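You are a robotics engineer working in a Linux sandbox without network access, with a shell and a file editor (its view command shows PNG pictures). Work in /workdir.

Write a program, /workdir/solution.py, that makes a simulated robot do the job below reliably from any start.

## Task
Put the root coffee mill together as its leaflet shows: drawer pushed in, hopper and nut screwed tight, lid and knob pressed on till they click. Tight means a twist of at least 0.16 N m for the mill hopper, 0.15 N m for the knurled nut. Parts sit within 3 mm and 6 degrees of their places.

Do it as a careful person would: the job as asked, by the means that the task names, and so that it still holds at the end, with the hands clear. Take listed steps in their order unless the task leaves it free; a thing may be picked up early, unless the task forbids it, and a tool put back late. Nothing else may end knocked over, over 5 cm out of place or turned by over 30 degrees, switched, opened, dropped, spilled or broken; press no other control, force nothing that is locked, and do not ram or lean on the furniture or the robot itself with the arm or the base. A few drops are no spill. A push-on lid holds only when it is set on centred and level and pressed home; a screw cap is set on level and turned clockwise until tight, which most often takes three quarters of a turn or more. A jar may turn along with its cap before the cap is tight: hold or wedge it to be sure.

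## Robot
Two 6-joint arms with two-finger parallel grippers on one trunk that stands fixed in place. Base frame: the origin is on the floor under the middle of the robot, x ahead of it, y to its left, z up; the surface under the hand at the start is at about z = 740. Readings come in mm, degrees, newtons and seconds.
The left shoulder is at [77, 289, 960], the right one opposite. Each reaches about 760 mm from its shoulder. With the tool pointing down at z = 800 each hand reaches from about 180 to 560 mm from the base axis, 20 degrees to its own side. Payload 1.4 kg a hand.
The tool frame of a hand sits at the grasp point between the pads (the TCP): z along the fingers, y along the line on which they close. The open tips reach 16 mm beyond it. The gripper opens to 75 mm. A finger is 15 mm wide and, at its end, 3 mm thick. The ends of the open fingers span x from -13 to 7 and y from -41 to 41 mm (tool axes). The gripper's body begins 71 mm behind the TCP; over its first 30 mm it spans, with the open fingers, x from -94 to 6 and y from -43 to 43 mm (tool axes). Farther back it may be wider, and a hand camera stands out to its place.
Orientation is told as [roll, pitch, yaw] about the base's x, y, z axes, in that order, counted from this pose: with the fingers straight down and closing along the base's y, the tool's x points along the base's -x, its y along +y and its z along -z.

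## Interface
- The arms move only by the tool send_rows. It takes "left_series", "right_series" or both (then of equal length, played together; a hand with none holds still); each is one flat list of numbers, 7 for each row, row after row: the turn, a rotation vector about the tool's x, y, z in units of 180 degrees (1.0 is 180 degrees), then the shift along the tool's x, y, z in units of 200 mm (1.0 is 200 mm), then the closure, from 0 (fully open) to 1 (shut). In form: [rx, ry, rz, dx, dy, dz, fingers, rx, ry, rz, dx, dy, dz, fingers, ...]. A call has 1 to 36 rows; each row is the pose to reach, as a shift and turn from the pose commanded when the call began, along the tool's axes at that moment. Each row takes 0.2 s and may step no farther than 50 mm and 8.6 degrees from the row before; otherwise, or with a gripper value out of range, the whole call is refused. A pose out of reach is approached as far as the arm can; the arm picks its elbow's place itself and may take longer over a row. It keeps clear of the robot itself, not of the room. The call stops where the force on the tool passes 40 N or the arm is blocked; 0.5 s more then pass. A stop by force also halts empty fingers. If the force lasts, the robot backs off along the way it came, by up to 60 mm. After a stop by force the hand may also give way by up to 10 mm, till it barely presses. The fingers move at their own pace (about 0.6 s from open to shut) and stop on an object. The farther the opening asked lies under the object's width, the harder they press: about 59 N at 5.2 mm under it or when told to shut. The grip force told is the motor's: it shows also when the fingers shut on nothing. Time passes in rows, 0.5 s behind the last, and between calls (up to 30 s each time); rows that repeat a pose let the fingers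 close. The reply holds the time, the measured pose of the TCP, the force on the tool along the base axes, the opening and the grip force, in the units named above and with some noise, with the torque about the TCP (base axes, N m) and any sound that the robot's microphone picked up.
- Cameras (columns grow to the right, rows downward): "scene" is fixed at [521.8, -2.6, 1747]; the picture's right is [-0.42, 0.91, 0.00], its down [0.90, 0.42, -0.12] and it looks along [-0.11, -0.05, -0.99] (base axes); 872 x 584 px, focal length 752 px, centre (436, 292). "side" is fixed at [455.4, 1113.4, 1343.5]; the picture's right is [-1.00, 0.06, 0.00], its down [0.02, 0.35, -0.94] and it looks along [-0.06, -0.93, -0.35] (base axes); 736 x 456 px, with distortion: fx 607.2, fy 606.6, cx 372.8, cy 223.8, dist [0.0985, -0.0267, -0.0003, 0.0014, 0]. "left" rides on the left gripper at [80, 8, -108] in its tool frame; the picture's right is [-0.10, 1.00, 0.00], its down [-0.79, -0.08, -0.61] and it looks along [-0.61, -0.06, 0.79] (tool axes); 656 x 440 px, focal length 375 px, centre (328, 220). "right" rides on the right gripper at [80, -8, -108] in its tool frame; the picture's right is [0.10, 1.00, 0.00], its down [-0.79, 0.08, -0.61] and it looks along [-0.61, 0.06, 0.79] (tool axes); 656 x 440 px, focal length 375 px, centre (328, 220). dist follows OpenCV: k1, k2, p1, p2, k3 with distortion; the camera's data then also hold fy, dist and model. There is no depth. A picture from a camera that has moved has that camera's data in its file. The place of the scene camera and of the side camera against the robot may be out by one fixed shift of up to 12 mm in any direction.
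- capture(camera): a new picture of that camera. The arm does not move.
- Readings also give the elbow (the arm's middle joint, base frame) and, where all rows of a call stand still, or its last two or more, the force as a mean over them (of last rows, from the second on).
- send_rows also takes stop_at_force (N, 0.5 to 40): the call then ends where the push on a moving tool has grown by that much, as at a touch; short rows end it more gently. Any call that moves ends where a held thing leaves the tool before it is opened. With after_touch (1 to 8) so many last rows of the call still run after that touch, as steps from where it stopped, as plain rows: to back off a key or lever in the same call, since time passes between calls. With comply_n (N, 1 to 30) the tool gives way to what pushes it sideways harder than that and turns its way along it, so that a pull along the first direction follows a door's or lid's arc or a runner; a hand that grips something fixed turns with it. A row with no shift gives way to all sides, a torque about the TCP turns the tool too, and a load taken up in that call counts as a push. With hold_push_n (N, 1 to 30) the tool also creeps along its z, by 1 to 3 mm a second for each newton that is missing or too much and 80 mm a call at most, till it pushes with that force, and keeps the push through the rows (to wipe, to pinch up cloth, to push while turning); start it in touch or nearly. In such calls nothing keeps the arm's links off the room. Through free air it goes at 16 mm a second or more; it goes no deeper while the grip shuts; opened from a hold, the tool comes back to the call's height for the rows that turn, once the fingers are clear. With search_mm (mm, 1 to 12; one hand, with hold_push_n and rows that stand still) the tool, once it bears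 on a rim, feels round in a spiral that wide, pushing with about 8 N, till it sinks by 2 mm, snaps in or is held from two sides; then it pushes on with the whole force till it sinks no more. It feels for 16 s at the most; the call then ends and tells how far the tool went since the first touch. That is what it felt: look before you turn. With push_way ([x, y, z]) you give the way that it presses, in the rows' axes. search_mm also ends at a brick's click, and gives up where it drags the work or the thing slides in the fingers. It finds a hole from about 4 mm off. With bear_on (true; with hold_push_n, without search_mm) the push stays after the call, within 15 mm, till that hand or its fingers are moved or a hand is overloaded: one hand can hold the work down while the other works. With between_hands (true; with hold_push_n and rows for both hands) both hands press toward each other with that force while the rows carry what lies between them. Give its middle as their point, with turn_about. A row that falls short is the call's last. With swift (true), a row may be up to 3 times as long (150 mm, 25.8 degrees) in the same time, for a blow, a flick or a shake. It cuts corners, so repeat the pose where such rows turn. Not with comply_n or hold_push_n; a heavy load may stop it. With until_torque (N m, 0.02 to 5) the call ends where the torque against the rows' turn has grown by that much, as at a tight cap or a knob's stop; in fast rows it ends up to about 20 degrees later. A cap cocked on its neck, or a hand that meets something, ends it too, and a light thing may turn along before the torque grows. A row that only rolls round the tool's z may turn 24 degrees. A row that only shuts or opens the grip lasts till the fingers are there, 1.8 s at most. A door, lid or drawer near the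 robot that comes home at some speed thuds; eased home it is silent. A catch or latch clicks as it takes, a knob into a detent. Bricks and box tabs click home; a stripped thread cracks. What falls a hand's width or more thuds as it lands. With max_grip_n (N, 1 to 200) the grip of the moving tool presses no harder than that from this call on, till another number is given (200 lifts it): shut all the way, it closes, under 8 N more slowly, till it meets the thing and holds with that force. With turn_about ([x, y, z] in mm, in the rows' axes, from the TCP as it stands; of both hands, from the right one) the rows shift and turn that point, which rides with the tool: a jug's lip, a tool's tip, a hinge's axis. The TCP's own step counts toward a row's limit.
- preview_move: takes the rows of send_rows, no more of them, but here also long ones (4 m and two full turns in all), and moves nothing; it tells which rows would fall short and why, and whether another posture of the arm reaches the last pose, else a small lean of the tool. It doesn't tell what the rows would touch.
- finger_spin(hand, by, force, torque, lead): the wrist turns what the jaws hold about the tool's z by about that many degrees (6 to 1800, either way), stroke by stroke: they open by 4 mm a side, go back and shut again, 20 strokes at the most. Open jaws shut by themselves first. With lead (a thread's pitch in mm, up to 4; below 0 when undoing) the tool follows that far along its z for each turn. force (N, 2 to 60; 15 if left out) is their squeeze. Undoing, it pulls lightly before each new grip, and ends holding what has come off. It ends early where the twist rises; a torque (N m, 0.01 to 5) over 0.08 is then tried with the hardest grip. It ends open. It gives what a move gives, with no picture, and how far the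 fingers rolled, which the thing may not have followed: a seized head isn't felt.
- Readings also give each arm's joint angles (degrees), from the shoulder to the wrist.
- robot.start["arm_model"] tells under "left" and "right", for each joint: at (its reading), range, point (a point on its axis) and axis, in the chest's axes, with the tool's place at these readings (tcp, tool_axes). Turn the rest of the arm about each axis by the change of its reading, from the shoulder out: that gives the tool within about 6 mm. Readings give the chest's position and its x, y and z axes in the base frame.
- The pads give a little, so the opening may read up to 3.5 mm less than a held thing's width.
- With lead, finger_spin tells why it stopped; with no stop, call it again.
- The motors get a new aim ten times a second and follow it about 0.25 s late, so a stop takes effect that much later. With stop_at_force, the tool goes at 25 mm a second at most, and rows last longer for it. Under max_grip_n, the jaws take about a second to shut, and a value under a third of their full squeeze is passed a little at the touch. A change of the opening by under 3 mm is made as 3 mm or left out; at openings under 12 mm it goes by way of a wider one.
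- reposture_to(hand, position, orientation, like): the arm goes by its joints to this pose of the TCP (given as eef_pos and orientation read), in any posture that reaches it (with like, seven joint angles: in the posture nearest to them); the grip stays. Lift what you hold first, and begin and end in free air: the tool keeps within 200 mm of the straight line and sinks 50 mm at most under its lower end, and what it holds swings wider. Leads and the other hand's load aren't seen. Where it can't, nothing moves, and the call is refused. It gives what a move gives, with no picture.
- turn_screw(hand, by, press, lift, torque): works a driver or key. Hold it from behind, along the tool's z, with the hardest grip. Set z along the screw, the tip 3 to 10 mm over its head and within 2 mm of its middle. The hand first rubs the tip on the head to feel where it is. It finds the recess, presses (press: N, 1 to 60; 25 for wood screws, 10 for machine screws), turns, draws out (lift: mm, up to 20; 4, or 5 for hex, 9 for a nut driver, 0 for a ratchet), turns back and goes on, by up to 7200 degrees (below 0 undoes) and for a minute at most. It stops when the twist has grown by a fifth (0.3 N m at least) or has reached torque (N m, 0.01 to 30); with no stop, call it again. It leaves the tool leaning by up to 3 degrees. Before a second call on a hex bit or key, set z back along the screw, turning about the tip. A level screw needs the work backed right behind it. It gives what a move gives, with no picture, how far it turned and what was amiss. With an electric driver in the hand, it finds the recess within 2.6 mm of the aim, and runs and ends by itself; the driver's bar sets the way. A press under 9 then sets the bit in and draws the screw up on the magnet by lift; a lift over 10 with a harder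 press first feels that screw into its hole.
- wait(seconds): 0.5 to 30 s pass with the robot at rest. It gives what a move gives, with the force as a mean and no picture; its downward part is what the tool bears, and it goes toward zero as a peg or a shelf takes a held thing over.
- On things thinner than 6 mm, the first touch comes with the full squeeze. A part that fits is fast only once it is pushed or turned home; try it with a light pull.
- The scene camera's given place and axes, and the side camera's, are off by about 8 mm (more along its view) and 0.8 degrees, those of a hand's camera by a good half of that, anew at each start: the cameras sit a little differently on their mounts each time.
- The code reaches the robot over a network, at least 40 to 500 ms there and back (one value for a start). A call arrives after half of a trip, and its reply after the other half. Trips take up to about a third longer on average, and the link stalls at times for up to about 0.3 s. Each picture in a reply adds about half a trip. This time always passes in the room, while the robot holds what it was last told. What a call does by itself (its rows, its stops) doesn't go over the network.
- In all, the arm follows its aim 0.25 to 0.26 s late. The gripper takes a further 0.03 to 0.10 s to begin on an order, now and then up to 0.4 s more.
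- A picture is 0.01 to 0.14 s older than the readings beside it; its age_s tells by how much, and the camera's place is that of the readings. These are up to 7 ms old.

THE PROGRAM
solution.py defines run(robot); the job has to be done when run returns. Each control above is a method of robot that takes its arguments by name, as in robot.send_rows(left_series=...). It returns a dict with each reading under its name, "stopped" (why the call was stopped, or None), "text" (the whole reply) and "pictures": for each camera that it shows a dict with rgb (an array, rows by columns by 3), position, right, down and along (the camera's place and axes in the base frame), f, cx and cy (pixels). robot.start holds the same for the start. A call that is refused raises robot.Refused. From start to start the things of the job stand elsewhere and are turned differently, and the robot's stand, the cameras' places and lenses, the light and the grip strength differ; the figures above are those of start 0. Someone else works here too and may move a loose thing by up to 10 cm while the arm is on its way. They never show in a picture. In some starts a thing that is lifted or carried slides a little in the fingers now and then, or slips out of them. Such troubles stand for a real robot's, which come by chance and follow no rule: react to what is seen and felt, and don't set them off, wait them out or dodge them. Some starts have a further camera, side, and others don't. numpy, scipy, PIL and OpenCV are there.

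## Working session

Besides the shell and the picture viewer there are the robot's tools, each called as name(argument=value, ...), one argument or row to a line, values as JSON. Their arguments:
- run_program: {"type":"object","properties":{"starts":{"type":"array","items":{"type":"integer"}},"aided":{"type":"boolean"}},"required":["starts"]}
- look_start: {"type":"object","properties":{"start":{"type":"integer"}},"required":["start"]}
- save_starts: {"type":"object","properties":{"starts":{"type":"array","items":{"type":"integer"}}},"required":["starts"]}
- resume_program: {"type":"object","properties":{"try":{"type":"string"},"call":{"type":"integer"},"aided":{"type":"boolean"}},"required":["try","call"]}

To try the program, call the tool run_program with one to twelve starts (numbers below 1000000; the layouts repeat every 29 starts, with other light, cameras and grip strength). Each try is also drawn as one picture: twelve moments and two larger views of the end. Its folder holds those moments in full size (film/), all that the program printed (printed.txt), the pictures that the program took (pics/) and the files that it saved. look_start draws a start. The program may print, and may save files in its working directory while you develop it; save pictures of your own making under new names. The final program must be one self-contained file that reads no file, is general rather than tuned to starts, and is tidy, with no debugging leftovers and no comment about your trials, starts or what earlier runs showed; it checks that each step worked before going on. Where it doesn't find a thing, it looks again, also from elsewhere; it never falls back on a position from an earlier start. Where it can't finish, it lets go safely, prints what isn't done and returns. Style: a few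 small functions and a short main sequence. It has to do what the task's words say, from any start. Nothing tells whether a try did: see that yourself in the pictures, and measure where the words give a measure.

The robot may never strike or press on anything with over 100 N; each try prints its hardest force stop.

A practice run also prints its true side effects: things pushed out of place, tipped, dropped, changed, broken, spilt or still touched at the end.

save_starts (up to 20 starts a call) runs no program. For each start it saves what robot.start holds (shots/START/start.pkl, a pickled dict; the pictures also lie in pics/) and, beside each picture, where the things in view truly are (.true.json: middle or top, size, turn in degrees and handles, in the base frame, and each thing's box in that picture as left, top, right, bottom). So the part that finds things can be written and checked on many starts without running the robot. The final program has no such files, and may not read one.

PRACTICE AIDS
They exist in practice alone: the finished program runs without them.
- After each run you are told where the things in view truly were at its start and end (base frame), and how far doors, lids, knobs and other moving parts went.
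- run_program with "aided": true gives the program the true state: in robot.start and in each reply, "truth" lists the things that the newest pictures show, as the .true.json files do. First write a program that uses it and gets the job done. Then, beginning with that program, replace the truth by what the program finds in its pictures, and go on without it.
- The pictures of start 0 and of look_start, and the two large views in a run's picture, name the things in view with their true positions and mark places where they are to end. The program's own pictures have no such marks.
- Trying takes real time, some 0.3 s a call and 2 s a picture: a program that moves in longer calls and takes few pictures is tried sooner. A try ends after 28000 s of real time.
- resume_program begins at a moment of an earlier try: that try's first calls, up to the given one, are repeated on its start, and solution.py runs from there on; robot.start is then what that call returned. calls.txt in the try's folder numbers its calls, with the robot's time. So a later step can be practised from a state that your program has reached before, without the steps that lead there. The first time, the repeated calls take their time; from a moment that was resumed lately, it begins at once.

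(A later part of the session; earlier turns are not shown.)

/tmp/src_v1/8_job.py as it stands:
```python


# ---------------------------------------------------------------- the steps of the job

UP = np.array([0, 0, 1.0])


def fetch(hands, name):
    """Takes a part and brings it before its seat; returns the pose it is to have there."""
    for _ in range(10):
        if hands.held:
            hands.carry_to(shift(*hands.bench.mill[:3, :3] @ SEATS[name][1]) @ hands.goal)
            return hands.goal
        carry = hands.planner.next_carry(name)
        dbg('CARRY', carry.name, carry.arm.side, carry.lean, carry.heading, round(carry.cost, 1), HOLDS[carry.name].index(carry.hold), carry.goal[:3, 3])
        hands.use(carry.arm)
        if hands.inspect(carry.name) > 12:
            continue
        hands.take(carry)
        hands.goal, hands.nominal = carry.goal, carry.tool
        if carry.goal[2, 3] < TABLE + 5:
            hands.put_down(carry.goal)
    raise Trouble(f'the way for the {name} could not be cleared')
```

```bash
cd /workdir; cat src/8_job.py; cat dev/log.py; ls dev runs | head -150
```

```text
# ---------------------------------------------------------------- the steps of the job

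# Heights over the table at which a part can catch on its way down, and last the one at which it rests.
LEDGES = {'spindle': (80, 64.2), 'burr': (88, 82), 'hopper': (86.5,), 'lid': (167.7, 163, 154.9, 148.8, 126.5),
          'spacer': (167.7, 159.6, 153.5, 142.7), 'crank': (167.7, 159.6, 152.8), 'nut': (167,), 'knob': (178.5, 164.5)}
# Where to try next when it has caught: along and across the line of sight, and turned.
SEEKING = [(0, 0, 0), (0, 0, 0), (1, 0, 5), (-1, 0, -5), (0, 1, 0), (0, -1, 0), (2, 0, 10), (-2, 0, -10),
           (1, 1, 5), (-1, -1, -5), (1, -1, 0), (-1, 1, 0)]
SPINDLE_TOP = [Round('steel', (80, 89.3), (6, 6), 't')] + SHAPES['spindle'][3:]
SNUG, TIGHT = 0.2, 0.42    # N m; the second is a reading, of which up to 0.2 is the wrist's own friction
SQUEEZE = {'hopper': 20, 'nut': 40}


def at_height(pose, height):
    return shift(z=TABLE + height - pose[2, 3]) @ pose


def fetch(hands, name):
    """Takes a part and brings it before its seat, having set aside what is in the way."""
    for _ in range(12):
        hands.clear_doubts(name)
        carry = hands.planner.next_carry(name)
        hands.use(carry.arm)
        if hands.inspect(carry.name) and hands.take(carry):
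            if carry.fits:
                return hands.carry_to(shift_by(hands.planner.seats(name)[1]) @ carry.goal)
            hands.put_down(carry.goal)
    raise Trouble(f'the way for the {name} could not be cleared')


def sink(hands, aim, ledges):
    """Lowers the held part past ledge after ledge, leaning on it where it catches. Gives its height in the end."""
    for ledge in ledges:
        passed = ledge + 4 if ledge == ledges[-1] else ledge - 2.5
        height = (hands.arm.pose @ hands.in_hand)[2, 3] - TABLE
        if height > passed or ledge == ledges[-1]:
            hands.arm.move(at_height(aim, ledge - 5), hands.in_hand, speed=2.5, free=False)
            height = hands.locate()[2, 3]
        if height > passed:
            hands.arm.lean(-6 * UP, hands.in_hand)
            height = hands.locate()[2, 3]
        if height > passed:
            break
    return height


def lower(hands, name):
    """Lets the held part down onto its seat; where it catches, lifts it and tries a little aside."""
    arm, ledges, beyond = hands.arm, np.array(LEDGES[name]), 0.0

    def goal():
        return upright(*hands.bench.home(name)[:3, 3], yaw_of(hands.carry.goal))

    if name == 'knob':
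        hands.see_fitted('crank')
    height = hands.locate()[2, 3]
    for level in (OVER_SPINDLE - 3, ledges[0] + 12):
        if height > level + 2 and level > ledges[0] + 10:
            hands.line_up(at_height(goal(), level), (2.5, 5, 2))
    for along, across, turn in SEEKING:
        ledges = ledges[min((ledges > height + 2.5).sum(), len(ledges) - 1):]
        outside = ledges[0] == LEDGES[name][0]
        sight = goal()[:3, 3] - (arm.pose @ arm.mount)[:3, 3]
        step, turn = (1.7, 0) if outside else (0.9, turn * (name == 'crank'))
        aside = apply(spin('z', bearing(sight)), [(step * along - beyond, step * across, 0)])[0]
        aim = shift_by(aside) @ goal() @ spin('z', turn)
        hands.line_up(at_height(aim, ledges[0] + 7), (0.9, 4, 1.2))
        height = sink(hands, aim, ledges)
        if height < min(ledges[-1] + 4, ledges[-2:].mean() if len(ledges) > 1 else np.inf):
            return
        if abs(height - LEDGES[name][0]) < 2.5:
            beyond = np.clip(0.7 * (height - ledges[0]) * norm(sight[:2]) / max(-sight[2], 50), -1.5, 1.5)
        arm.move(at_height(aim, ARRIVAL[name] if name == 'knob' else height + 7), hands.in_hand, speed=4)
        if name == 'knob':
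            hands.see_fitted('crank')
            height = ARRIVAL[name]
    raise Trouble(f'the {name} does not go on')


def leave(hands, name):
    """Lets a part go on the mill and lifts the hand off it."""
    if hands.held:
        pose = hands.bench.fitted[name] = hands.release()
        if name != 'drawer':
            pose[:2, 3] = hands.bench.home(name)[:2, 3]
    hands.arm.lift(35)


def check(hands, name):
    """Looks whether a part is home, from up to three places. A click counts unless the pictures gainsay it."""
    bench, home, seen = hands.bench, hands.bench.home(name), False
    target = home[:3, 3] + corners_of(SHAPES[name])[:, 2].max() * UP + (name == 'drawer') * 33 * home[:3, 0]
    for side in (None, 0, 40):
        if hands.see_fitted(name, None if side is None else hands.look_at(target, 160, [name], side)):
            seen, pose = True, bench.fitted[name]
            miss = abs(pose[2, 3] - home[2, 3]) - 1.5 if name in hands.clicked else norm(pose[:3, 3] - home[:3, 3])
            if miss < (2 if side is None else 2.5) and tilt_of(pose) < (12 if name == 'crank' else 5):
                if name != 'crank':
                    bench.fitted[name] = upright(*home[:3, 3], yaw_of(home if name == 'drawer' else pose))
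                return
    if not seen and name in hands.clicked:
        return
    if not seen and hands.seek(name):
        del bench.fitted[name]
    hands.clicked.discard(name)
    raise Trouble(f'the {name} is not home')


def reach(hands, name, tool, hold):
    """Brings the open hand around a part on the mill; tool is the TCP pose from its base, in the room's axes."""
    arm, fitted = hands.arm, hands.bench.fitted
    arm.set_gap(hold.opening)
    hands.travel(shift_by(fitted[name][:3, 3] + 25 * UP) @ tool)
    hands.see_fitted(name)
    arm.move(shift_by(fitted[name][:3, 3]) @ tool)
    hands.see_fitted(name)
    arm.settle(shift_by(fitted[name][:3, 3]) @ tool, (2, 2.5, 2))


def bring(hands, name):
    """Has a part in hand on its seat: fetches it, or takes hold again where an earlier go left it."""
    bench = hands.bench
    if name in bench.fitted:
        carry = hands.planner.regrip(name)
        hands.use(carry.arm)
        reach(hands, name, spin('z', yaw_of(carry.goal)) @ carry.tool, carry.hold)
        hands.hold(carry, upright(*bench.fitted[name][:3, 3], yaw_of(carry.goal)))
        del bench.fitted[name]
    else:
        fetch(hands, name)
    lower(hands, name)


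def set_on(hands, name):
    bring(hands, name)
    leave(hands, name)
    check(hands, name)


def read_square(hands, name):
    """Finds how the spindle's square is turned, from three sides."""
    pose, scores = hands.bench.fitted[name], 0
    hands.use(hands.planner.nearest_arm(pose[:3, 3]))
    options = pose @ yaws(90, 5)
    for side in (-45, 0, 45):
        view = hands.look_at(pose[:3, 3] + 93 * UP, 130, [name], side)
        fits = [fit(view, SPINDLE_TOP, option, spread(0.7, 0.7, 0.7, 0.05, 0.05, 1)) for option in options]
        scores += np.array([(found.support - 0.2) * found.count for found in fits])
    hands.bench.fitted[name] = options[np.argmax(2 * scores + np.roll(scores, 1) + np.roll(scores, -1))]


def set_crank(hands, name):
    if name not in hands.bench.fitted:
        read_square(hands, 'spindle')
    set_on(hands, name)


def press(hands, name):
    """Presses the held part down and eases off, harder each time; gives up where it yields without a click."""
    arm, clicks = hands.arm, hands.arm.clicks
    arm.relax()
    rest, place, newton, eased = arm.command, arm.pose @ hands.in_hand, arm.preload(-UP, hands.in_hand), 0
    for force in (4, 8, 14, 20, 25, 30, 35, 40, 45):
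        forces, eased = np.interp(range(1, 29), (0, 17, 19, 28), (eased, force, force, min(force, 8))), min(force, 8)
        if arm.play(rest + np.outer(forces, newton)):
            return
        if arm.clicks > clicks or norm(difference(arm.pose @ hands.in_hand, place)[:3]) > 11:
            break
    arm.play(np.linspace(arm.command, rest, 5)[1:])


def press_on(hands, name):
    """Sets a part on and presses it till it clicks."""
    if name not in hands.clicked:
        clicks = sum(arm.clicks for arm in hands.arms)
        bring(hands, name)
        if sum(arm.clicks for arm in hands.arms) == clicks:
            press(hands, name)
        if sum(arm.clicks for arm in hands.arms) == clicks:
            raise Trouble(f'the {name} does not click')
        hands.clicked.add(name)
        leave(hands, name)
    if name == 'knob':
        hands.see_crank()
    check(hands, name)


def enter(hands, goal):
    """Brings the drawer's back end into the mill; where it strikes the front, aims a little to the other side."""
    mill, aside = hands.bench.mill, np.zeros(3)
    goal = inv(mill) @ goal
    for _ in range(10):
        hands.line_up(mill @ shift_by(aside + (52, 0, 0)) @ goal, (1.2, 1.5, 0.8))
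        hands.arm.move(mill @ shift_by(aside + (36, 0, 0)) @ goal, hands.in_hand, speed=3, free=False)
        miss = (hands.locate() - goal)[:3, 3]
        if miss[0] < 41:
            return
        aside -= np.clip(miss / 2, -1.2, 1.2) * (0, 1, 1)
    raise Trouble('the drawer does not go in')


def slide_in(hands, name):
    """Slides the drawer in as far as the grip allows, then pushes it home with the fingertips."""
    bench, home, out = hands.bench, hands.bench.home(name), hands.bench.mill[:3, 0]
    if name not in bench.fitted:
        fetch(hands, name)
        enter(hands, hands.carry.goal)
        hands.arm.move(shift(z=-1.5) @ hands.carry.goal, hands.in_hand, speed=5, free=False)
        hands.locate()
        leave(hands, name)
    arm, tool = hands.planner.drawer_push()
    hands.use(arm)
    arm.set_gap(30)
    hands.travel(shift_by(((bench.fitted[name] - home)[:3, 3] @ out + 14) * out) @ tool)
    hands.see_mill(arm.look(), unsure=[name])
    arm.move(shift_by(-2 * out) @ tool, speed=4, free=False)
    rest = arm.command
    arm.play(np.linspace(rest, rest + arm.preload(-7 * out, FINGERTIP), 7)[1:])
    arm.play(np.linspace(arm.command, rest, 5)[1:])
    arm.move(shift_by(25 * out) @ tool)
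    bench.fitted[name] = home
    hands.travel(hands.planner.viewpoint(arm, apply(bench.mill, [(52, 0, 35)])[0], 170, [name]))
    check(hands, name)


def turning(hands, angle, step):
    """Commands that turn the hand about the spindle, bearing lightly down."""
    arm = hands.arm
    turns = hands.bench.about_axis(np.linspace(0, angle, int(abs(angle) / step) + 2)[1:])
    path = arm.joints_for(turns @ arm.pose)
    return path + sag(path) + arm.preload(-4 * UP)


def twist(hands, angle):
    """Turns what the fingers hold; tells whether its resistance ended the stroke."""
    aims = turning(hands, angle, 5)
    return bool(hands.arm.play([*aims, aims[-1] - hands.arm.preload(-4 * UP)], until_torque=SNUG))


def pull_tight(hands, angle):
    """Turns on in small steps; tells whether the twist got high enough."""
    arm = hands.arm
    for aim in turning(hands, angle, 3):
        if arm.play([aim]) or arm.twist > TIGHT:
            break
    tight = arm.twist > TIGHT
    arm.relax()
    return tight


def tighten(hands, name, stroke):
    """Screws a cap down stroke by stroke, and pulls it tight once it resists."""
    arm, hold, bench, home, snug = stroke.arm, HOLDS[name][0], hands.bench, hands.bench.home(name), False
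    hands.use(arm)
    reach(hands, name, spin('z', yaw_of(home)) @ stroke.tool, hold)
    for _ in range(int(3600 / stroke.angle)):
        hands.grip(name, hold, SQUEEZE[name])
        above = bench.fitted[name][2, 3] - home[2, 3]
        tight = snug and pull_tight(hands, -min(stroke.angle, 60))
        snug = not snug and twist(hands, -stroke.angle) and above < 2.5
        arm.set_gap(hold.opening)
        if tight and above < 1.8:
            return leave(hands, name)
        grip = shift(z=above) @ home @ stroke.tool
        arm.move(grip, speed=30)
        if not hands.see_fitted(name):
            raise Trouble(f'the {name} is not seen')
        arm.settle(grip, (2.5, 3, 3))
    raise Trouble(f'the {name} does not screw down')


def start_thread(hands, name):
    """Sets a cap on and gives it its first part of a turn."""
    if name not in hands.bench.fitted:
        bring(hands, name)
        twist(hands, -FIRST_STROKE)
        leave(hands, name)


def screw_hopper(hands, name):
    start_thread(hands, name)
    tighten(hands, name, hands.planner.stroke(name))
    check(hands, name)


def screw_nut(hands, name):
    """The spindle turns along with the nut, so the other hand stops the crank meanwhile."""
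    start_thread(hands, name)
    hands.see_crank()
    stroke, stop = hands.planner.crank_stop()
    guard = next(arm for arm in hands.arms if arm is not stroke.arm)
    hands.use(guard)
    guard.set_gap(0)
    hands.travel(shift(z=30) @ stop)
    hands.see_mill(guard.look(), unsure=[name])
    guard.move(stop)
    hands.see_mill(guard.look(), unsure=[name])
    guard.settle(stop, (3, 3, 3))
    hands.bench.guard = guard
    tighten(hands, name, stroke)
    check(hands, name)
    hands.withdraw()


def turn_crank(hands, direction):
    """Turns the crank by the tight nut to a direction, counted from the leaflet's."""
    hold = HOLDS['nut'][0]
    for _ in range(10):
        angle = wrap(direction - hands.see_crank())
        if abs(angle) < 3:
            return
        stroke = hands.planner.stroke('nut')
        angle = np.clip(angle, -stroke.angle, stroke.angle)
        hands.use(stroke.arm)
        reach(hands, 'nut', spin('z', yaw_of(hands.bench.mill) - (stroke.angle + angle) / 2) @ stroke.tool, hold)
        hands.grip('nut', hold, SQUEEZE['nut'])
        twist(hands, angle)
        hands.arm.set_gap(hold.opening)
        leave(hands, 'nut')
    raise Trouble('the crank does not turn to its place')


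def press_knob(hands, name):
    if name not in hands.bench.fitted:
        hands.clear_doubts(name)
        turn_crank(hands, hands.planner.handy_crank_direction())
    press_on(hands, name)


def aim_crank(hands, name):
    turn_crank(hands, 0)


STEPS = [(slide_in, 'drawer'), (set_on, 'spindle'), (set_on, 'burr'), (screw_hopper, 'hopper'), (press_on, 'lid'),
         (set_on, 'spacer'), (set_crank, 'crank'), (screw_nut, 'nut'), (press_knob, 'knob'), (aim_crank, 'crank')]


def attempt(hands, step, name):
    """Does a step; after a trouble it recovers and tries again. Tells whether the step is done."""
    for count in range(14):
        try:
            if count:
                hands.recover()
            step(hands, name)
            return True
        except (Trouble, hands.robot.Refused) as trouble:
            print(f'Trouble with the {name}: {trouble}')
            hands.arm.mishaps.append(hands.arm.pose)
    return False


def let_go(hands, _):
    if hands.held:
        hands.recover()
    hands.withdraw()


def run(robot):
    try:
        hands = Hands(robot)
    except Trouble as trouble:
        print('Nothing is done:', trouble)
        return
    left = list(STEPS)
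    while left and attempt(hands, *left[0]):
        del left[0]
    attempt(hands, let_go, 'hands')
    print('Not done: ' + ', '.join(dict.fromkeys(name for _, name in left)) if left else 'The mill is put together.')


import pickle as _pk, time as _time, os as _os, sys as _sys
np.set_printoptions(precision=1, suppress=True, linewidth=170)
_DBG = open('dbg.txt', 'w'); _ROBOT = []; _H = []
def dbg(*a):
    print(f'[{_ROBOT[0].n}]', *a, file=_DBG, flush=True)
class _Log:
    def __init__(s, robot):
        s._r = robot; s.start = robot.start; s.Refused = robot.Refused; s.n = 0; s.t = 0; s.wall = {}; s.t0 = _time.time()
        s._f = open('log.pkl', 'wb'); s._put('start', {}, robot.start); _ROBOT.append(s)
    def _put(s, name, kw, out):
        o = dict(out); s.last = out
        o['pictures'] = {c: {k: (v if k != 'rgb' else cv2.imencode('.jpg', np.ascontiguousarray(v[..., ::-1]), [cv2.IMWRITE_JPEG_QUALITY, 96, cv2.IMWRITE_JPEG_SAMPLING_FACTOR, cv2.IMWRITE_JPEG_SAMPLING_FACTOR_444])[1].tobytes()) for k, v in p.items()} for c, p in out.get('pictures', {}).items()}
        _pk.dump((name, kw, o), s._f); s._f.flush()
    def __getattr__(s, name):
        fn = getattr(s._r, name)
        def call(**kw):
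            t0 = _time.time(); out = fn(**kw); s.wall[name] = s.wall.get(name, 0) + _time.time() - t0; s.n += 1; s._put(name, kw, out); s.t = out.get('t', s.t)
            extra = {k: str(v)[:110] for k, v in out.items() if k not in ('text', 't', 'pictures', 'truth') and not k.startswith(('left', 'right', 'chest', 'stopped in')) and v is not None}
            extra.pop('stops so far', 0)
            if name != 'capture' and 'out of reach' in out['text']: extra['reach'] = out['text'][out['text'].index('out of reach'):][40:170]
            if name != 'capture' and extra: dbg('EVENT', extra)
            return out
        return call
_QUIET = []; _fit = fit; _FITS = open('fits.pkl', 'wb')
def fit(view, shape, guess, doubt, others=()):
    f = _fit(view, shape, guess, doubt, others)
    if _QUIET: _QUIET.append((view, shape, guess, doubt, others, f)); return f
    return _note(view, shape, guess, doubt, others, f)
def _note(view, shape, guess, doubt, others, f):
    name = next((n for n, s in SHAPES.items() if s is shape), 'fingers' if isinstance(shape, np.ndarray) else 'mill' if shape[0] is BODY[0] else 'other')
    px = [view.pixels(apply(p, e[:, :3])) if len(e) else np.zeros((0, 2)) for p in (guess, f.pose) for e in [edges_in_view(view, shape, p, others)]]
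    _pk.dump(dict(n=_ROBOT[0].n, name=name, px=px, support=f.support, count=f.count, view=view.pose, guess=guess, pose=f.pose, doubt=doubt, certainty=f.certainty, others=[([(type(s).__name__, vars(s)) for s in sh if not isinstance(s, Placed)], p) for sh, p in others], placed=[(next(n for n in SHAPES if SHAPES[n] is s.shape), s.pose) for s in shape if isinstance(s, Placed)]), _FITS); _FITS.flush()
    if not _QUIET: dbg(f'  fit {name} s={f.support:.2f} n={f.count} d={difference(f.pose, guess)}')
    return f
_held = Hands.see_held
def _sh(self, view):
    _QUIET.append(0); before = self.gripped
    try: return _held(self, view)
    finally:
        Q = _QUIET[1:]; _QUIET.clear()
        slid = max(Q[1:] or Q, key=lambda q: q[-1].support)
        _note(*(Q[0] if self.gripped is before else slid))
        if self.gripped is not before or slid[-1].support > Q[0][-1].support + 0.03: dbg('  SLID' if self.gripped is not before else '  (wide)', f'{Q[0][-1].support:.2f} {slid[-1].support:.2f}', difference(slid[-1].pose, Q[0][2]))
Hands.see_held = _sh
def _short(p): return 'None' if p is None else f'{p[:3,3]} {to_vector(inv(spin("z",yaw_of(p)))@p)[3:5]} yaw {yaw_of(p):.1f}'
def _wrap(owner, name, before=None, after=None):
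    fn = owner[name] if isinstance(owner, dict) else getattr(owner, name)
    def traced(*a, **k):
        if before: before(*a, **k)
        r = fn(*a, **k)
        if after: after(r, *a, **k)
        return r
    traced.__name__ = name
    owner.__setitem__(name, traced) if isinstance(owner, dict) else setattr(owner, name, traced)
def _say(n): return lambda *a, **k: dbg(f't={_ROBOT[0].t:.0f}', n, *[x for x in a if isinstance(x, (str, int, float))])
for _n in ('take', 'put_down', 'survey', 'recover'): _wrap(Hands, _n, _say(_n))
for _n in ('lower', 'leave', 'check', 'reach'): _wrap(globals(), _n, _say(_n))
_lag = lambda a: a.command - a.rest
_wrap(Hands, 'locate', after=lambda p, h: dbg('   AT', _short(p), 'gap', h.arm.gap, 'lag', _lag(h.arm)))
_wrap(Hands, 'see_fitted', after=lambda p, h, name, *a, **k: dbg('   SEEN', name, _short(inv(h.bench.mill) @ h.bench.fitted[name] if p else None)))
_wrap(Hands, 'examine', after=lambda r, h, name, g: dbg('   EXAM', name, r, centre(name, g), '->', centre(name, h.bench.loose[name]), 'tilt', round(tilt_of(h.bench.loose[name]))))
_wrap(Hands, 'inspect', after=lambda r, h, name: r or dbg('   INSPECT', name, r))
_wrap(Hands, 'survey', after=lambda r, h: dbg('   DOUBTFUL', h.bench.doubtful))
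_wrap(Arm, 'lean', lambda *a: dbg('   LEAN'))
_wrap(globals(), 'read_square', after=lambda r, h, n: dbg('   SQUARE', wrap(yaw_of(inv(h.bench.mill) @ h.bench.fitted[n]), 90)))
_wrap(globals(), 'turn_crank', lambda h, d: dbg('turn_crank', d))
_wrap(Hands, 'see_crank', after=lambda r, h: dbg('   CRANK', round(r, 1)))
_wrap(Planner, 'next_carry', after=lambda c, *a: dbg('CARRY', c.name, c.arm.side, 'pitch', *(round(np.degrees(np.arctan2(-(p @ c.tool)[2, 0], -(p @ c.tool)[2, 2]))) for p in (a[0].bench.loose[c.name], c.goal)), 'cost', round(c.cost, 1), 'tip', round(c.hold.tip), 'SEAT' if c.fits else ('aside', c.goal[:2, 3], round(tilt_of(c.goal)))))
_wrap(globals(), 'tighten', lambda h, n, s: dbg(f't={_ROBOT[0].t:.0f} tighten', s.arm.side, round(tilt_of(s.tool @ DOWN)), s.angle, round(s.cost, 1)))
def _tw(r, h, *a):
    a, g = h.arm, h.bench.guard
    if g: g.read(a.reply)
    dbg('   TWIST', r, 'T', 100 * np.array(a.reply[a.side + '_ft_torque']), 'F', a.reply[a.side + '_contact_force'], 'lag', _lag(a), 'gap', a.gap, *(('guard', _lag(g)) if g else ()))
_wrap(globals(), 'twist', after=_tw)
_follow = Arm.follow
def _f(self, path, *a, **k):
    q0 = self.q; _follow(self, path, *a, **k)
    dbg('  follow', self.side[0], int(abs(path[-1] - q0).max()), 'miss', spin('z', -self.q[0])[:3, :3] @ difference(self.pose, self.pose_at(path[-1]))[:3], '' if k.get('free', a[1] if len(a) > 1 else True) else 'contact')
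Arm.follow = _f
def _pl(r, arm, *a, **k):
    if _sys._getframe(2).f_code.co_name == 'press': dbg('   PRESS', _short(inv(_H[0].bench.mill) @ arm.pose @ _H[0].in_hand), 'F', arm.reply[arm.side + '_contact_force'])
    if _sys._getframe(2).f_code.co_name == 'pull_tight': dbg('   PULL', arm.twist, 'yaw', round(yaw_of(arm.pose), 1))
_wrap(Arm, 'play', after=_pl)
Trouble.__init__ = lambda s, *a: dbg('TROUBLE', *a)
_wrap(globals(), 'attempt', lambda h, step, name: (_H.append(h), save(h, f'{([s[0].__name__ + s[1] for s in STEPS] + [step.__name__ + name]).index(step.__name__ + name)}'), dbg(f't={_ROBOT[0].t:.0f} STEP', step.__name__, name)))
_run = run
def run(robot):
    try: return _run(_Log(robot))
    finally: dbg(f't={_ROBOT[0].t:.0f} END cpu', round(_time.process_time()), 'wall', round(_time.time() - _ROBOT[0].t0))
def save(h, tag):
    b = dict(vars(h.bench)); ov = b.pop('overview'); b['guard'] = None; c = h.carry
    d = dict(arms=[{k: v for k, v in vars(a).items() if k not in ('robot', 'reply')} for a in h.arms], bench=b, ov=(ov.rgb.astype(np.uint8), ov.focal, ov.centre, ov.pose),
             hands={k: v for k, v in vars(h).items() if k not in ('robot', 'arms', 'arm', 'bench', 'planner', 'carry')}, arm=h.arms.index(h.arm), n=_ROBOT[0].n,
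             carry=c and dict(vars(c), arm=h.arms.index(c.arm), hold=vars(c.hold)))
    _pk.dump(d, open(f'ck_{tag}.pkl', 'wb'))
def load(robot, folder, tag):
    d = _pk.load(open(f'/workdir/runs/{folder}/ck_{tag}.pkl', 'rb')); h = Hands.__new__(Hands); vars(h).update(d['hands']); h.robot = robot; h.arms = []
    for s in d['arms']:
        a = Arm.__new__(Arm); vars(a).update(s); a.robot = robot; a.reply = robot.start; h.arms.append(a)
    h.bench = Bench.__new__(Bench); vars(h.bench).update(d['bench']); rgb, f, c, pose = d['ov']
    h.bench.overview = View(dict(rgb=rgb, f=f, cx=c[0] + .5, cy=c[1] + .5), pose); h.planner = Planner(h.bench, h.arms); h.arm = h.arms[d['arm']]
    c = d['carry']; h.carry = c and Carry(**dict(c, arm=h.arms[c['arm']], hold=Hold(**c['hold']))); _H.append(h)
    return h
dev:
ba.py
build.sh
cases.py
ck.py
drop.py
dry.py
fake.py
fing.py
geo.py
kin.py
lib0.py
log.py
ov.py
plot.py
rd.py
refine.py
scenes.py
show.sh
slips.py
sol.py
sum.sh
t7.py
t_exam.py
tdet.py
tight.py
tight2.py
top.py
tplan.py
tq.sh
tr.py
track.py
trem.py
views.py
vis.py
where.py

runs:
003_start0
004_start0
005_start0
006_start0
007_start0
008_start1
008_start12
008_start2
009_start0
010_start0
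011_start0
012_start0
013_start0
013_start29
013_start58
014_start0
015_start0
016_start0
017_start0
018_start0
019_start0
020_start0
021_start29
021_start3
021_start4
022_start0
022_start3
022_start32
022_start4
022_start5
022_start6
023_start0
023_start1
023_start12
023_start2
023_start29
023_start3
023_start32
023_start4
023_start5
023_start58
023_start6
023_start7
024_start29
024_start3
025_start1
025_start29
025_start3
025_start4
026_start0
026_start1
026_start2
026_start4
026_start6
027_start0
027_start12
027_start2
027_start3
028_start0
028_start12
028_start2
028_start3
029_start1
029_start2
030_start1
030_start2
030_start4
031_start2
031_start7
032_start2
032_start7
033_start7
034_start2
034_start7
035_start0
035_start13
035_start18
035_start21
035_start25
035_start5
035_start7
035_start9
036_start10
036_start11
036_start12
036_start15
036_start24
036_start26
036_start27
036_start3
```

```bash
cd /workdir; dev/build.sh dev/log.py; cat dev/views.py dev/scenes.py dev/sum.sh dev/show.sh dev/dry.py dev/fake.py; ls shots; ls shots/10 shots/10/pics; cat /tmp/e.py
```

```text
"""views of a run with the current sol.py: R=Run(folder,tag); R.view(n)"""
import sys; sys.path.insert(0,'/workdir/dev')
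import ck,rd,ov,cv2,numpy as np
class Run:
    def __init__(s,folder,tag):
        s.G,s.h=ck.get(folder,tag); p='/workdir/runs/'+folder; s.L=rd.load(p,False); s.V={f['n']:f['view'] for f in ov.fits(p)}
    def view(s,n):
        o=s.L[n][2]; (c,pc),=o['pictures'].items(); pc=dict(pc,rgb=cv2.imdecode(np.frombuffer(pc['rgb'],np.uint8),1)[...,::-1])
        if c=='scene': return s.G['View'](pc)
        a=next(a for a in s.h.arms if a.side==c); v=s.G['HandView'](pc,a.mount,next(s.L[k][2][c+'_finger_gap'] for k in range(n,-1,-1) if c+'_finger_gap' in s.L[k][2])); v.pose=s.V[n]; return v
    def draw(s,v,shape,pose,others=(),z=3,w=300):
        G=s.G; e=G['edges_in_view'](v,shape,pose,others); px=v.pixels(G['apply'](pose,e[:,:3])); c=px.mean(0) if len(px) else v.pixels(pose[None,:3,3])[0]
        M=np.array([[z,0,w/2-z*c[0]],[0,z,w/2-z*c[1]]]); im=cv2.warpAffine(v.rgb.astype(np.uint8),M,(w,w),flags=cv2.INTER_CUBIC)
        for u in px*z+M[:,2]:
            if 0<=u[0]<w-1 and 0<=u[1]<w-1: im[int(round(u[1])),int(round(u[0]))]=(255,0,255)
        return im
"""scenes.py RUN n..: scene pictures and their change from the first overview"""
import rd,sys,cv2,numpy as np
L=rd.load('/workdir/runs/'+sys.argv[1],False); S=[n for n in range(1,len(L)) if 'scene' in L[n][2]['pictures']]
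g=lambda n:cv2.imdecode(np.frombuffer(L[n][2]['pictures']['scene']['rgb'],np.uint8),1); ims=[]
for a in sys.argv[2:]:
    n=max(k for k in S if k<=int(a)); im=g(n); f=lambda i:np.log(cv2.GaussianBlur(i.astype(np.float32),(0,0),1)+10)
    d=f(im)-f(g(S[0])); d-=np.median(d.reshape(-1,3),0); print(n,np.percentile(abs(d).max(2),[50,90,99]))
    ims+=[im,np.clip(128+d*300,0,255).astype(np.uint8)]
rd.sheet(ims,2,bgr=True)
#!/bin/bash
grep "STEP\|DROP\|EXAM\|TRUE\|CARRY\|FAIL\|FETCHED\|END\|INSPECT\|TROUBLE" /workdir/runs/$1/dbg.txt | sed -n "/STEP.* $2/,/STEP/p" | grep -v "FAIL\|TROUBLE dropped" | grep -v "${4:-XXX}" | python3 -c "
import sys,re
last=None
for l in sys.stdin:
    l=re.sub(r' +',' ',l.strip()).replace('[ ','[').split('; the comm')[0]
    if ' TRUE ' in l:
        m=re.search(r\"centre': \[(.*?)\].*?yaw': (.*?),.*?tilt': (\d+)\",l); v=m and ' '.join(m.groups()).replace('.0','').replace(',','')
        print(' T',v,end='') if v!=last else 0; last=v; continue
    l=re.sub(r'(\d)\.\d*',r'\1',l).replace('array','').replace(\"'aside',\",'')
    if 'False' in l and 'EXAM' in l: l=l.split(' ->')[0]
    print('\n'+l,end='')
print()" | head -${3:-60}
#!/bin/bash
# show.sh RUN 'from regex' [lines] ['drop regex']
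sed -n "/$2/,\$p" /workdir/runs/$1/dbg.txt | grep -v "${4:- fit \| follow }" | sed 's/ gap [0-9.]* lag.*//; s/  */ /g; s/\[ /[/g; s/; the commanded pose.*//' | cut -c1-130 | head -${3:-60}
"""dry.py starts: the planner alone through the whole job"""
from tplan import *
import os
pit=lambda T:np.degrees(np.arctan2(-T[2,0],-T[2,2]))
for s in map(int,sys.argv[1:]):
    if not os.path.exists(f'/workdir/shots/{s}/bench.pkl'): continue
    b,P=bench(s); t0=time.time(); out=f'{s:2d} {b.mill[0,3]:.0f},{b.mill[1,3]:.0f},{yaw_of(b.mill):.0f}'; rnd=np.random.default_rng(s)
    for n in SHAPES:
        try:
            if n=='knob':
                d=P.handy_crank_direction(); out+=f' | dir {d}'; b.fitted['crank']=b.about_axis(d)@b.mill@HOMES['crank']
            for k in range(6):
                c=P.next_carry(n); e=min(c.arm.joints_for(p@c.tool)[2] for p in (b.loose[c.name],c.goal))
                if not c.fits or c.cost>8 or e<40 or n=='knob': out+=f' | {c.name[:4]}{"" if c.fits else "~"} {c.arm.side[0]}{pit(c.goal@c.tool):.0f} c{c.cost:.0f} e{e:.0f}'
                if not c.fits: b.put(c.name,c.goal)
                else: break
        except Trouble as e: out+=' | !!'+str(e)
        del b.loose[n]; b.fitted[n]=b.home(n) if n!='crank' else c.goal
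        if n=='spindle': b.fitted[n]=b.fitted[n]@spin('z',rnd.uniform(0,90))
        try:
            if n=='drawer': P.drawer_push()
            if n=='hopper': P.stroke(n)
            if n=='nut': P.stroke(n); b.fitted['crank']=b.fitted['crank']@spin('z',-45); P.crank_stop()
        except Trouble as e: out+=' | !!'+str(e)
    print(out,f'{time.time()-t0:.0f}s',flush=True)
"""fake.py start [part:roll:dip ...]: the program against a kinematic stand-in with stubbed vision; catches crashes"""
import sys,os,pickle,types; sys.path.insert(0,'/workdir/dev'); os.makedirs('/tmp/fake',exist_ok=True); os.chdir('/tmp/fake')
G={'__name__':'fake'}; exec(compile(open('/workdir/dev/sol.py').read(),'/workdir/dev/sol.py','exec'),G); globals().update({k:v for k,v in G.items() if k[:2]!='__'})
s=int(sys.argv[1]); SLIP={a.split(':')[0]:list(map(float,a.split(':')[1:])) for a in sys.argv[2:]}
st=pickle.load(open(f'/workdir/shots/{s}/start.pkl','rb')); mill,leaf,T,vp=pickle.load(open(f'/workdir/shots/{s}/bench.pkl','rb')); H=[]; rnd=np.random.default_rng(s+len(str(SLIP)))
callers=lambda:[f.f_code.co_name for f in iter((lambda F=[sys._getframe()]:(F.append(F[-1].f_back),F[-1])[1]),None)]
class R:
    class Refused(Exception): pass
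    def __init__(s): s.start=st; s.state=dict(st); s.state.pop('arm_model'); s.pose={d:forward(d,Arm(s,d).q) for d in SHOULDER}; s.t=0
    def capture(s,camera): return dict(s.state,pictures={camera:st['pictures'][camera]},heard=None,stopped=None)
    def send_rows(s,**k):
        d='left' if 'left_series' in k else 'right'; rows=np.reshape(k[d+'_series'],(-1,7)); r=rows[-1]; C=callers(); h=H[0] if H else None; s.t+=0.2*len(rows)+0.8
        s.pose[d]=s.pose[d]@from_vector(np.r_[r[3:6]*200,r[:3]*180]); q=inverse(d,s.pose[d]); g=1 if d=='right' else -1
        o=s.state; o[d+'_joint angles']=np.insert((q-(0,0,0,0,90*g,0))*(g,1,1,1,-g,g),2,0); o[d+'_eef_pos']=s.pose[d][:3,3]; o.update(stopped=None,text='',heard=None,t=s.t,pictures={}); o[d+'_ft_torque']=[0,0,0.5*('pull_tight' in C)]
        if 'grip' in C:
            f=sys._getframe()
            while f.f_code.co_name!='grip': f=f.f_back
            o[d+'_finger_gap']=f.f_locals['hold'].width-1
        elif 'set_gap' in C: o[d+'_finger_gap']=75*(1-r[6])
        if 'press' in C: o['heard']='snap'
        if 'twist' in C and 'tighten' in C: o['stopped']='torque'
        if h and h.held in SLIP and 'carry_to' in C:
            n=h.held; roll,dip=SLIP.pop(n); o.update(stopped='left the tool'); o[d+'_finger_gap']=0
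            TRUE[n]=resting(SHAPES[n],h.origin[:2,3]+(60*(n=='spindle'),0)+rnd.normal(0,12,2),spin('z',rnd.uniform(0,360))@spin('x',roll)@spin('y',dip))
        return dict(o)
TRUE={}
G['fit']=lambda view,shape,guess,doubt,others=():Fit(guess,np.eye(6)*100,0.6,200)
G['confirmed']=lambda view,shape,pose,others:-abs(wrap(yaw_of(pose)-yaw_of(H[0].bench.fitted['crank'])))-tilt_of(pose)
G['likeness']=lambda view,shape,pose,slack:(0.5,pose)
G['search']=lambda view,shape,near,radius,turns,claimed=0:[(0.6,p) for n,p in TRUE.items() if SHAPES[n] is shape] or [(0.6,resting(shape,near,turns[0]) if shape is not MILL_FROM_ABOVE else mill)]
G['find_leaflet']=lambda *a:leaf
def survey(b,view,names):
    view.pose=vp
    for n in names: b.put(n,b.loose.get(n,T[n]))
Bench.survey=survey
def see_crank(h):
    h.withdraw(); b=h.bench
    if 'knob' in b.fitted: b.fitted['knob']=b.home('knob')
    return wrap(yaw_of(b.fitted['crank'])-yaw_of(b.mill@HOMES['crank']))
Hands.see_crank=see_crank
def after(owner,name,fn):
    old=owner[name] if isinstance(owner,dict) else getattr(owner,name)
    def new(*a,**k): r=old(*a,**k); fn(r,*a,**k); return r
    new.__name__=name; owner.__setitem__(name,new) if isinstance(owner,dict) else setattr(owner,name,new)
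after(Hands,'__init__',lambda r,h,robot:H.append(h))
after(Hands,'overview',lambda v,h:setattr(v,'pose',vp))
def ex(r,h,n,g):
    if not r: return
    p=TRUE.pop(n,g); t=tilt_of(p)
    if 0<t<50 and n!='spindle': p=upright(*centre(n,p)[:2],yaw=yaw_of(p))
    elif n in KEYED: p=resting(SHAPES[n],centre(n,p),max(stances(n),key=lambda o:np.trace((inv(o)@p)[:3,:3])))
    elif t>1: p=resting(SHAPES[n],centre(n,p),spin('z',bearing(p[:3,2]))@spin('y',180 if t>150 else 95 if n=='spindle' else 90))
    h.bench.put(n,p)
after(Hands,'examine',ex)
def lv(r,h,n):
    b=h.bench
    if n!='drawer': b.fitted[n]=upright(*b.home(n)[:3,3],yaw_of(b.fitted[n]))
after(G,'leave',lv)
def tw(r,h,a):
    if 'turn_crank' in callers(): h.bench.fitted['crank']=h.bench.about_axis(a)@h.bench.fitted['crank']
after(G,'twist',tw)
exec(open('/workdir/dev/log.py').read(),G); G['run'](R())
0
1
10
11
12
13
14
15
16
17
18
19
2
20
21
22
23
24
25
26
27
28
3
4
5
6
7
8
9
shots/10:
bench.pkl
mill.pkl
pics
start.pkl

shots/10/pics:
000_left.json
000_left.png
000_left.true.json
000_right.json
000_right.png
000_right.true.json
000_scene.json
000_scene.png
000_scene.true.json
000_side.json
000_side.png
000_side.true.json
import re
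def sub(path, a, b, n=1):
    s=open(path).read(); assert s.count(a)>=1, (path,a); assert n==0 or s.count(a)==n, (path,a,s.count(a)); open(path,'w').write(s.replace(a,b))
```

```bash
cd /workdir; python3 -c "
import cv2,numpy as np,glob
ims=[cv2.imread(glob.glob(f'shots/{s}/pics/*scene.png')[0]) for s in (10,26,11,7)]
ims=[cv2.resize(i,(872,584)) for i in ims]
cv2.imwrite('/tmp/a.png',np.vstack([np.hstack(ims[:2]),np.hstack(ims[2:])]))"
```

```text
(no output)
```

View /tmp/a.png

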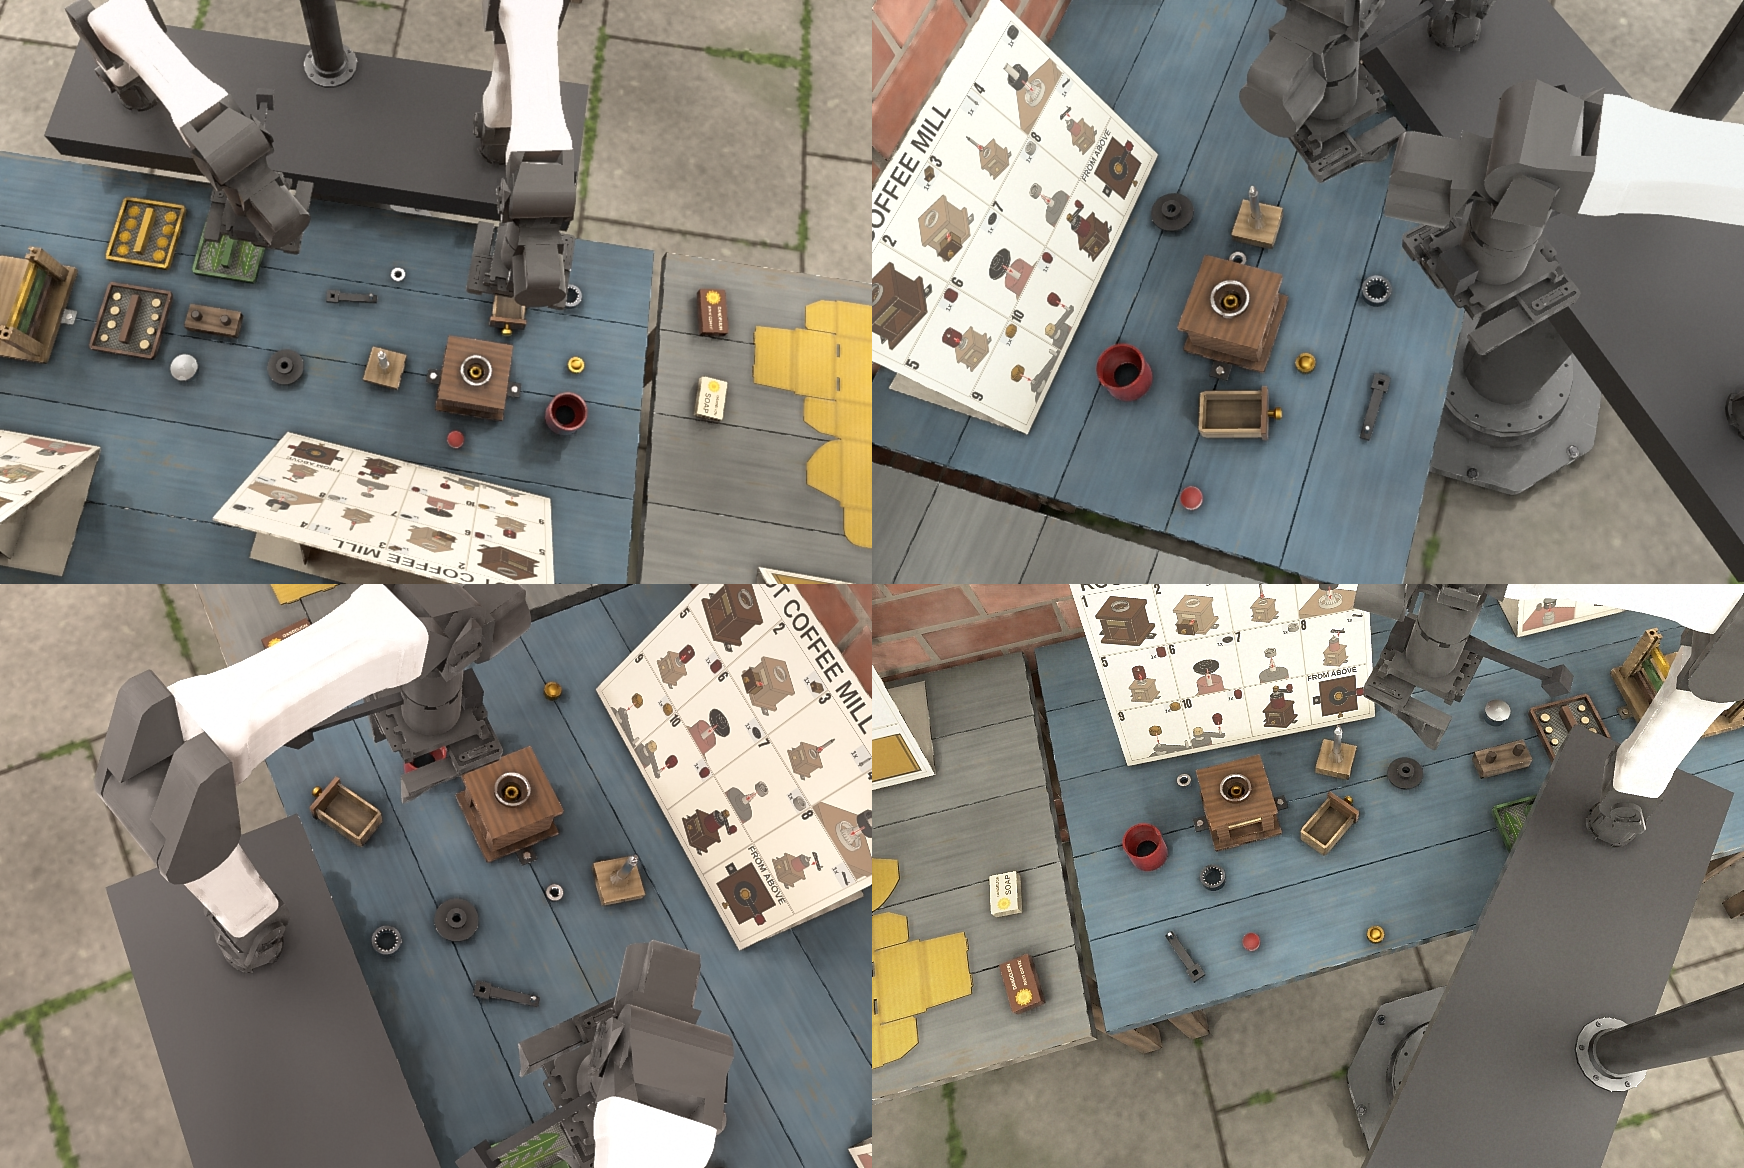

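```bash
cd /workdir; for s in 10 11 15; do echo == $s; head -32 runs/036_start$s/dbg.txt | cut -c1-150; done; cat dev/ov.py dev/rd.py dev/ck.py dev/tplan.py
```

```text
== 10
[1]   fit fingers s=0.55 n=186 d=[  2.6  -0.2 -11.2   0.    0.1   0. ]
[2]   follow l 65 miss [-0.7 -0.9 -0.4] 
[3]   fit fingers s=0.55 n=186 d=[-4.9 -3.6  2.6  0.1 -0.   0.1]
[4]   follow r 125 miss [-0.1  0.7  0.6] 
[6]   follow l 71 miss [ 0.3  2.1 -0. ] 
[7]   fit mill s=0.49 n=1038 d=[ 0.4  1.6 -5.1  2.1  2.3  0.7]
[8]   follow l 15 miss [-1.   0.9  0.1] 
[9]   fit mill s=0.39 n=980 d=[-2.4 -0.4  2.8  0.   0.6 -0.2]
[11]   follow l 72 miss [-0.9 -0.8 -2.9] 
[13]   follow r 134 miss [-0.1  2.6  3.8] 
[14]   fit mill s=0.15 n=1480 d=[-3.2  0.8 18.8  1.7  1.9 -3. ]
[15]   follow r 9 miss [-1.4  0.8 -3.4] 
[16]   fit mill s=0.19 n=1302 d=[43.7 -3.2 23.7 -0.5 -2.  -0.9]
[17]   follow r 33 miss [-1.  -0.4 -3.4] 
[18]   fit mill s=0.13 n=1116 d=[ 8.5 31.  59.5 -0.8 -6.1  3.4]
[19]   follow r 49 miss [0.2 1.4 0.5] 
[20]   fit mill s=0.16 n=863 d=[38.2 29.  31.   1.1 -5.4 -4.6]
[21]   follow r 29 miss [ 1.8 -0.1  3.5] 
[22]   fit mill s=0.14 n=1332 d=[-3.1 28.2 22.9  1.5 -0.6 -0.1]
[22] TROUBLE the right camera does not see the mill
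[22] t=78 END cpu 16 wall 73
== 11
[1]   fit fingers s=0.67 n=186 d=[ 2.9 -1.7 -1.   0.1 -0.1  0. ]
[2]   follow l 56 miss [ 0.7  0.6 -0. ] 
[3]   fit fingers s=0.61 n=186 d=[ 0.5  1.5  0.7 -0.1 -0.   0.1]
[4]   follow r 125 miss [0.4 0.1 0.8] 
[6]   follow l 63 miss [ 0.1  0.  -0.6] 
[7]   fit mill s=0.61 n=983 d=[-0.3  0.  -0.3 -0.1 -0.1 -0.3]
[8]   follow l 15 miss [0.2 0.8 1.3] 
[9]   fit mill s=0.63 n=921 d=[-0.2  0.3  0.2  0.   0.1  0. ]
[10]   follow l 64 miss [-1.7  0.2  0.4] 
[12]   follow r 135 miss [2.1 2.2 6.7] 
[13]   fit mill s=0.36 n=1377 d=[-17.1 -30.8  18.3   2.1  -0.   -4.2]
[14]   follow r 9 miss [-2.7  0.3 -6.2] 
[15]   fit mill s=0.26 n=1405 d=[-0.3 -1.4  0.2 -0.1  0.1 -0.2]
[16]   follow r 35 miss [-0.6  0.3 -1. ] 
[17]   fit mill s=0.09 n=1360 d=[ 5.5 -2.4 -3.1 -0.3  0.2 -0.6]
[18]   follow r 51 miss [-0.3  0.6 -0.7] 
[19]   fit mill s=0.27 n=1416 d=[ 1.  -4.7  1.  -0.8  0.8 -1.6]
[20]   follow r 31 miss [ 0.3 -2.2 -2.9] 
[21]   fit mill s=0.12 n=1471 d=[ -3.3 -13.2 -29.1  -2.4  -0.5   0.7]
[21] TROUBLE the right camera does not see the mill
[21] t=78 END cpu 16 wall 68
== 15
[1]   fit fingers s=0.53 n=186 d=[-0.8  1.2  1.3  0.2  0.1 -0.2]
[2]   follow l 55 miss [-0.4 -1.4  0.3] 
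[3]   fit fingers s=0.66 n=186 d=[-2.6  0.1  1.6  0.1  0.2  0.1]
[4]   follow r 125 miss [ 0.9  0.2 -0.1] 
[6]   follow l 73 miss [ 0.3  2.5 -1.8] 
[7]   fit mill s=0.50 n=1052 d=[ 0.9 -0.3 -2.7 -0.3  1.2  0.3]
[8]   follow l 14 miss [-0.8  0.4  1.5] 
[9]   fit mill s=0.50 n=967 d=[-1.6  0.   0.9  0.2  0.4  0.1]
[10]   follow l 72 miss [-0.3 -1.3  1.5] 
[12]   follow r 126 miss [1.4 3.7 8.3] 
[13]   fit mill s=0.35 n=1250 d=[ 9.2 13.3 -1.2  0.6  3.  -7.9]
[14]   follow r 12 miss [-0.1  0.6 -4.7] 
[15]   fit mill s=0.16 n=1357 d=[ 4.7  1.5  7.9  0.5 -0.7 -0.2]
[16]   follow r 17 miss [-0.   1.  -0.5] 
[17]   fit mill s=0.21 n=1342 d=[ 1.2  2.2  0.8 -0.2  0.4 -0.4]
[18]   follow r 34 miss [-1.3  1.2 -7.5] 
[19]   fit mill s=0.30 n=1025 d=[  4.9 -14.3   2.3  -0.3   0.2  -0.7]
[20]   follow r 34 miss [-1.7 -0.1 -2.6] 
[21]   fit mill s=0.18 n=1106 d=[-1.4 10.1  1.7  0.1 -0.6  0.3]
[21] TROUBLE the right camera does not see the mill
[21] t=78 END cpu 18 wall 73
"""ov.py RUN n1 n2 .. | all | name : overlays of the fits; -z zoom crops"""
import sys,pickle,glob,cv2,numpy as np; sys.path.insert(0,'/workdir/dev'); import rd
def fits(p):
    f=open(p+'/fits.pkl','rb'); F=[]
    while True:
        try: F.append(pickle.load(f))
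        except EOFError: return F
if __name__=='__main__':
    a=sys.argv[1:]; opt={x[1]:x[2:] for x in a if x[0]=='-'}; a=[x for x in a if x[0]!='-']
    p=sorted(glob.glob(f'/workdir/runs/{a[0]}*'))[0]; L=rd.load(p,False); F=fits(p); ims=[]
    ns=[]
    for x in a[1:]:
        if x.isdigit(): ns.append(int(x))
        elif ':' in x: lo,hi=map(int,x.split(':')); ns+=[n for n in range(lo,min(hi+1,len(L))) if L[n][2]['pictures']]
        else: ns+=sorted({f['n'] for f in F if x in('all',f['name'])})
    z=float(opt.get('z') or 1)
    for n in ns:
        im=cv2.imdecode(np.frombuffer(list(L[n][2]['pictures'].values())[0]['rgb'],np.uint8),1); h,w=im.shape[:2]
        cx,cy=map(int,opt['c'].split(',')) if 'c' in opt else (w/2,h/2)
        W,H=(int(opt['w']),int(opt['w'])) if 'w' in opt else (656,440)
        M=np.array([[z,0,W/2-z*cx],[0,z,H/2-z*cy]]); im=cv2.warpAffine(im,M,(W,H),flags=cv2.INTER_CUBIC); k=0
        for f in F:
            if f['n']==n and f['count'] and 'n' not in opt:
                for px,col in list(zip(f['px'],((255,128,0),(0,255,0) if f['name']=='mill' else (255,0,255))))[0 if 'g' in opt else 1:]:
                    for u in px*z+M[:,2]:
                        if 0<=u[0]<W-1 and 0<=u[1]<H-1: im[int(round(u[1])),int(round(u[0]))]=col
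                k+=1; cv2.putText(im,f"{f['name']} {f['support']:.2f}",(3,14+14*k),0,0.45,(0,255,255),1)
        cv2.putText(im,str(n),(3,14),0,0.5,(255,255,255),1); ims.append(im)
    rd.sheet(ims,int(opt.get('k') or min(len(ims),3)),scale=float(opt.get('s') or 1),bgr=True)
import pickle,cv2,numpy as np,glob
np.set_printoptions(precision=2,suppress=True,linewidth=170)
def load(run,img=True):
    p=glob.glob(f'/workdir/runs/{run:03d}_*')[0] if isinstance(run,int) else run
    f=open(p+'/log.pkl','rb'); L=[]
    while True:
        try: n,kw,o=pickle.load(f)
        except EOFError: break
        for c,pc in o.get('pictures',{}).items():
            if img: pc['rgb']=np.ascontiguousarray(cv2.imdecode(np.frombuffer(pc['rgb'],np.uint8),1)[...,::-1])
        L.append((n,kw,o))
    return L
def sheet(ims,cols,path='/tmp/a.png',scale=1,bgr=False):
    h=max(i.shape[0] for i in ims); w=max(i.shape[1] for i in ims)
    rows=(len(ims)+cols-1)//cols; S=np.zeros((h*rows,w*cols,3),np.uint8)
    for k,i in enumerate(ims): S[k//cols*h:k//cols*h+i.shape[0],k%cols*w:k%cols*w+i.shape[1]]=i
    if scale!=1: S=cv2.resize(S,None,fx=scale,fy=scale,interpolation=cv2.INTER_AREA if scale<1 else cv2.INTER_CUBIC)
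    cv2.imwrite(path,S if bgr else S[...,::-1])
"""ck.get(folder, tag) -> G, hands from a checkpoint with the current sol.py"""
import os,types,sys,glob
def get(folder,tag):
    os.makedirs('/tmp/fake',exist_ok=True); os.chdir('/tmp/fake')
    G={'__name__':'fake'}; exec(compile(open('/workdir/dev/sol.py').read(),'/workdir/dev/sol.py','exec'),G)
    H=dict(G); src=open('/workdir/dev/log.py').read(); H.update(_pk=__import__('pickle'),_H=[]); exec(src[src.index('def load('):],H)
    return G,H['load'](types.SimpleNamespace(start={}),folder,tag)
"""tplan.py starts: seat plans (drawer push, strokes, crank stop) on the saved benches"""
import sys,json,time; sys.path.insert(0,'/workdir/dev')
from sol import *; import rd,pickle,types
def bench(s):
    st=pickle.load(open(f'/workdir/shots/{s}/start.pkl','rb')); mill,leaf,T,vp=pickle.load(open(f'/workdir/shots/{s}/bench.pkl','rb'))
    b=Bench.__new__(Bench); b.mill,b.leaflet,b.loose,b.fitted,b.block,b.guard,b.overview=mill,leaf,{},{},None,None,View(st['pictures']['scene'],vp)
    b.doubtful=set()
    for n in T: b.put(n,T[n])
    r=types.SimpleNamespace(start=st); return b,Planner(b,[Arm(r,'left'),Arm(r,'right')])
pitch=lambda T:np.degrees(np.arccos(-T[2,2]))
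```

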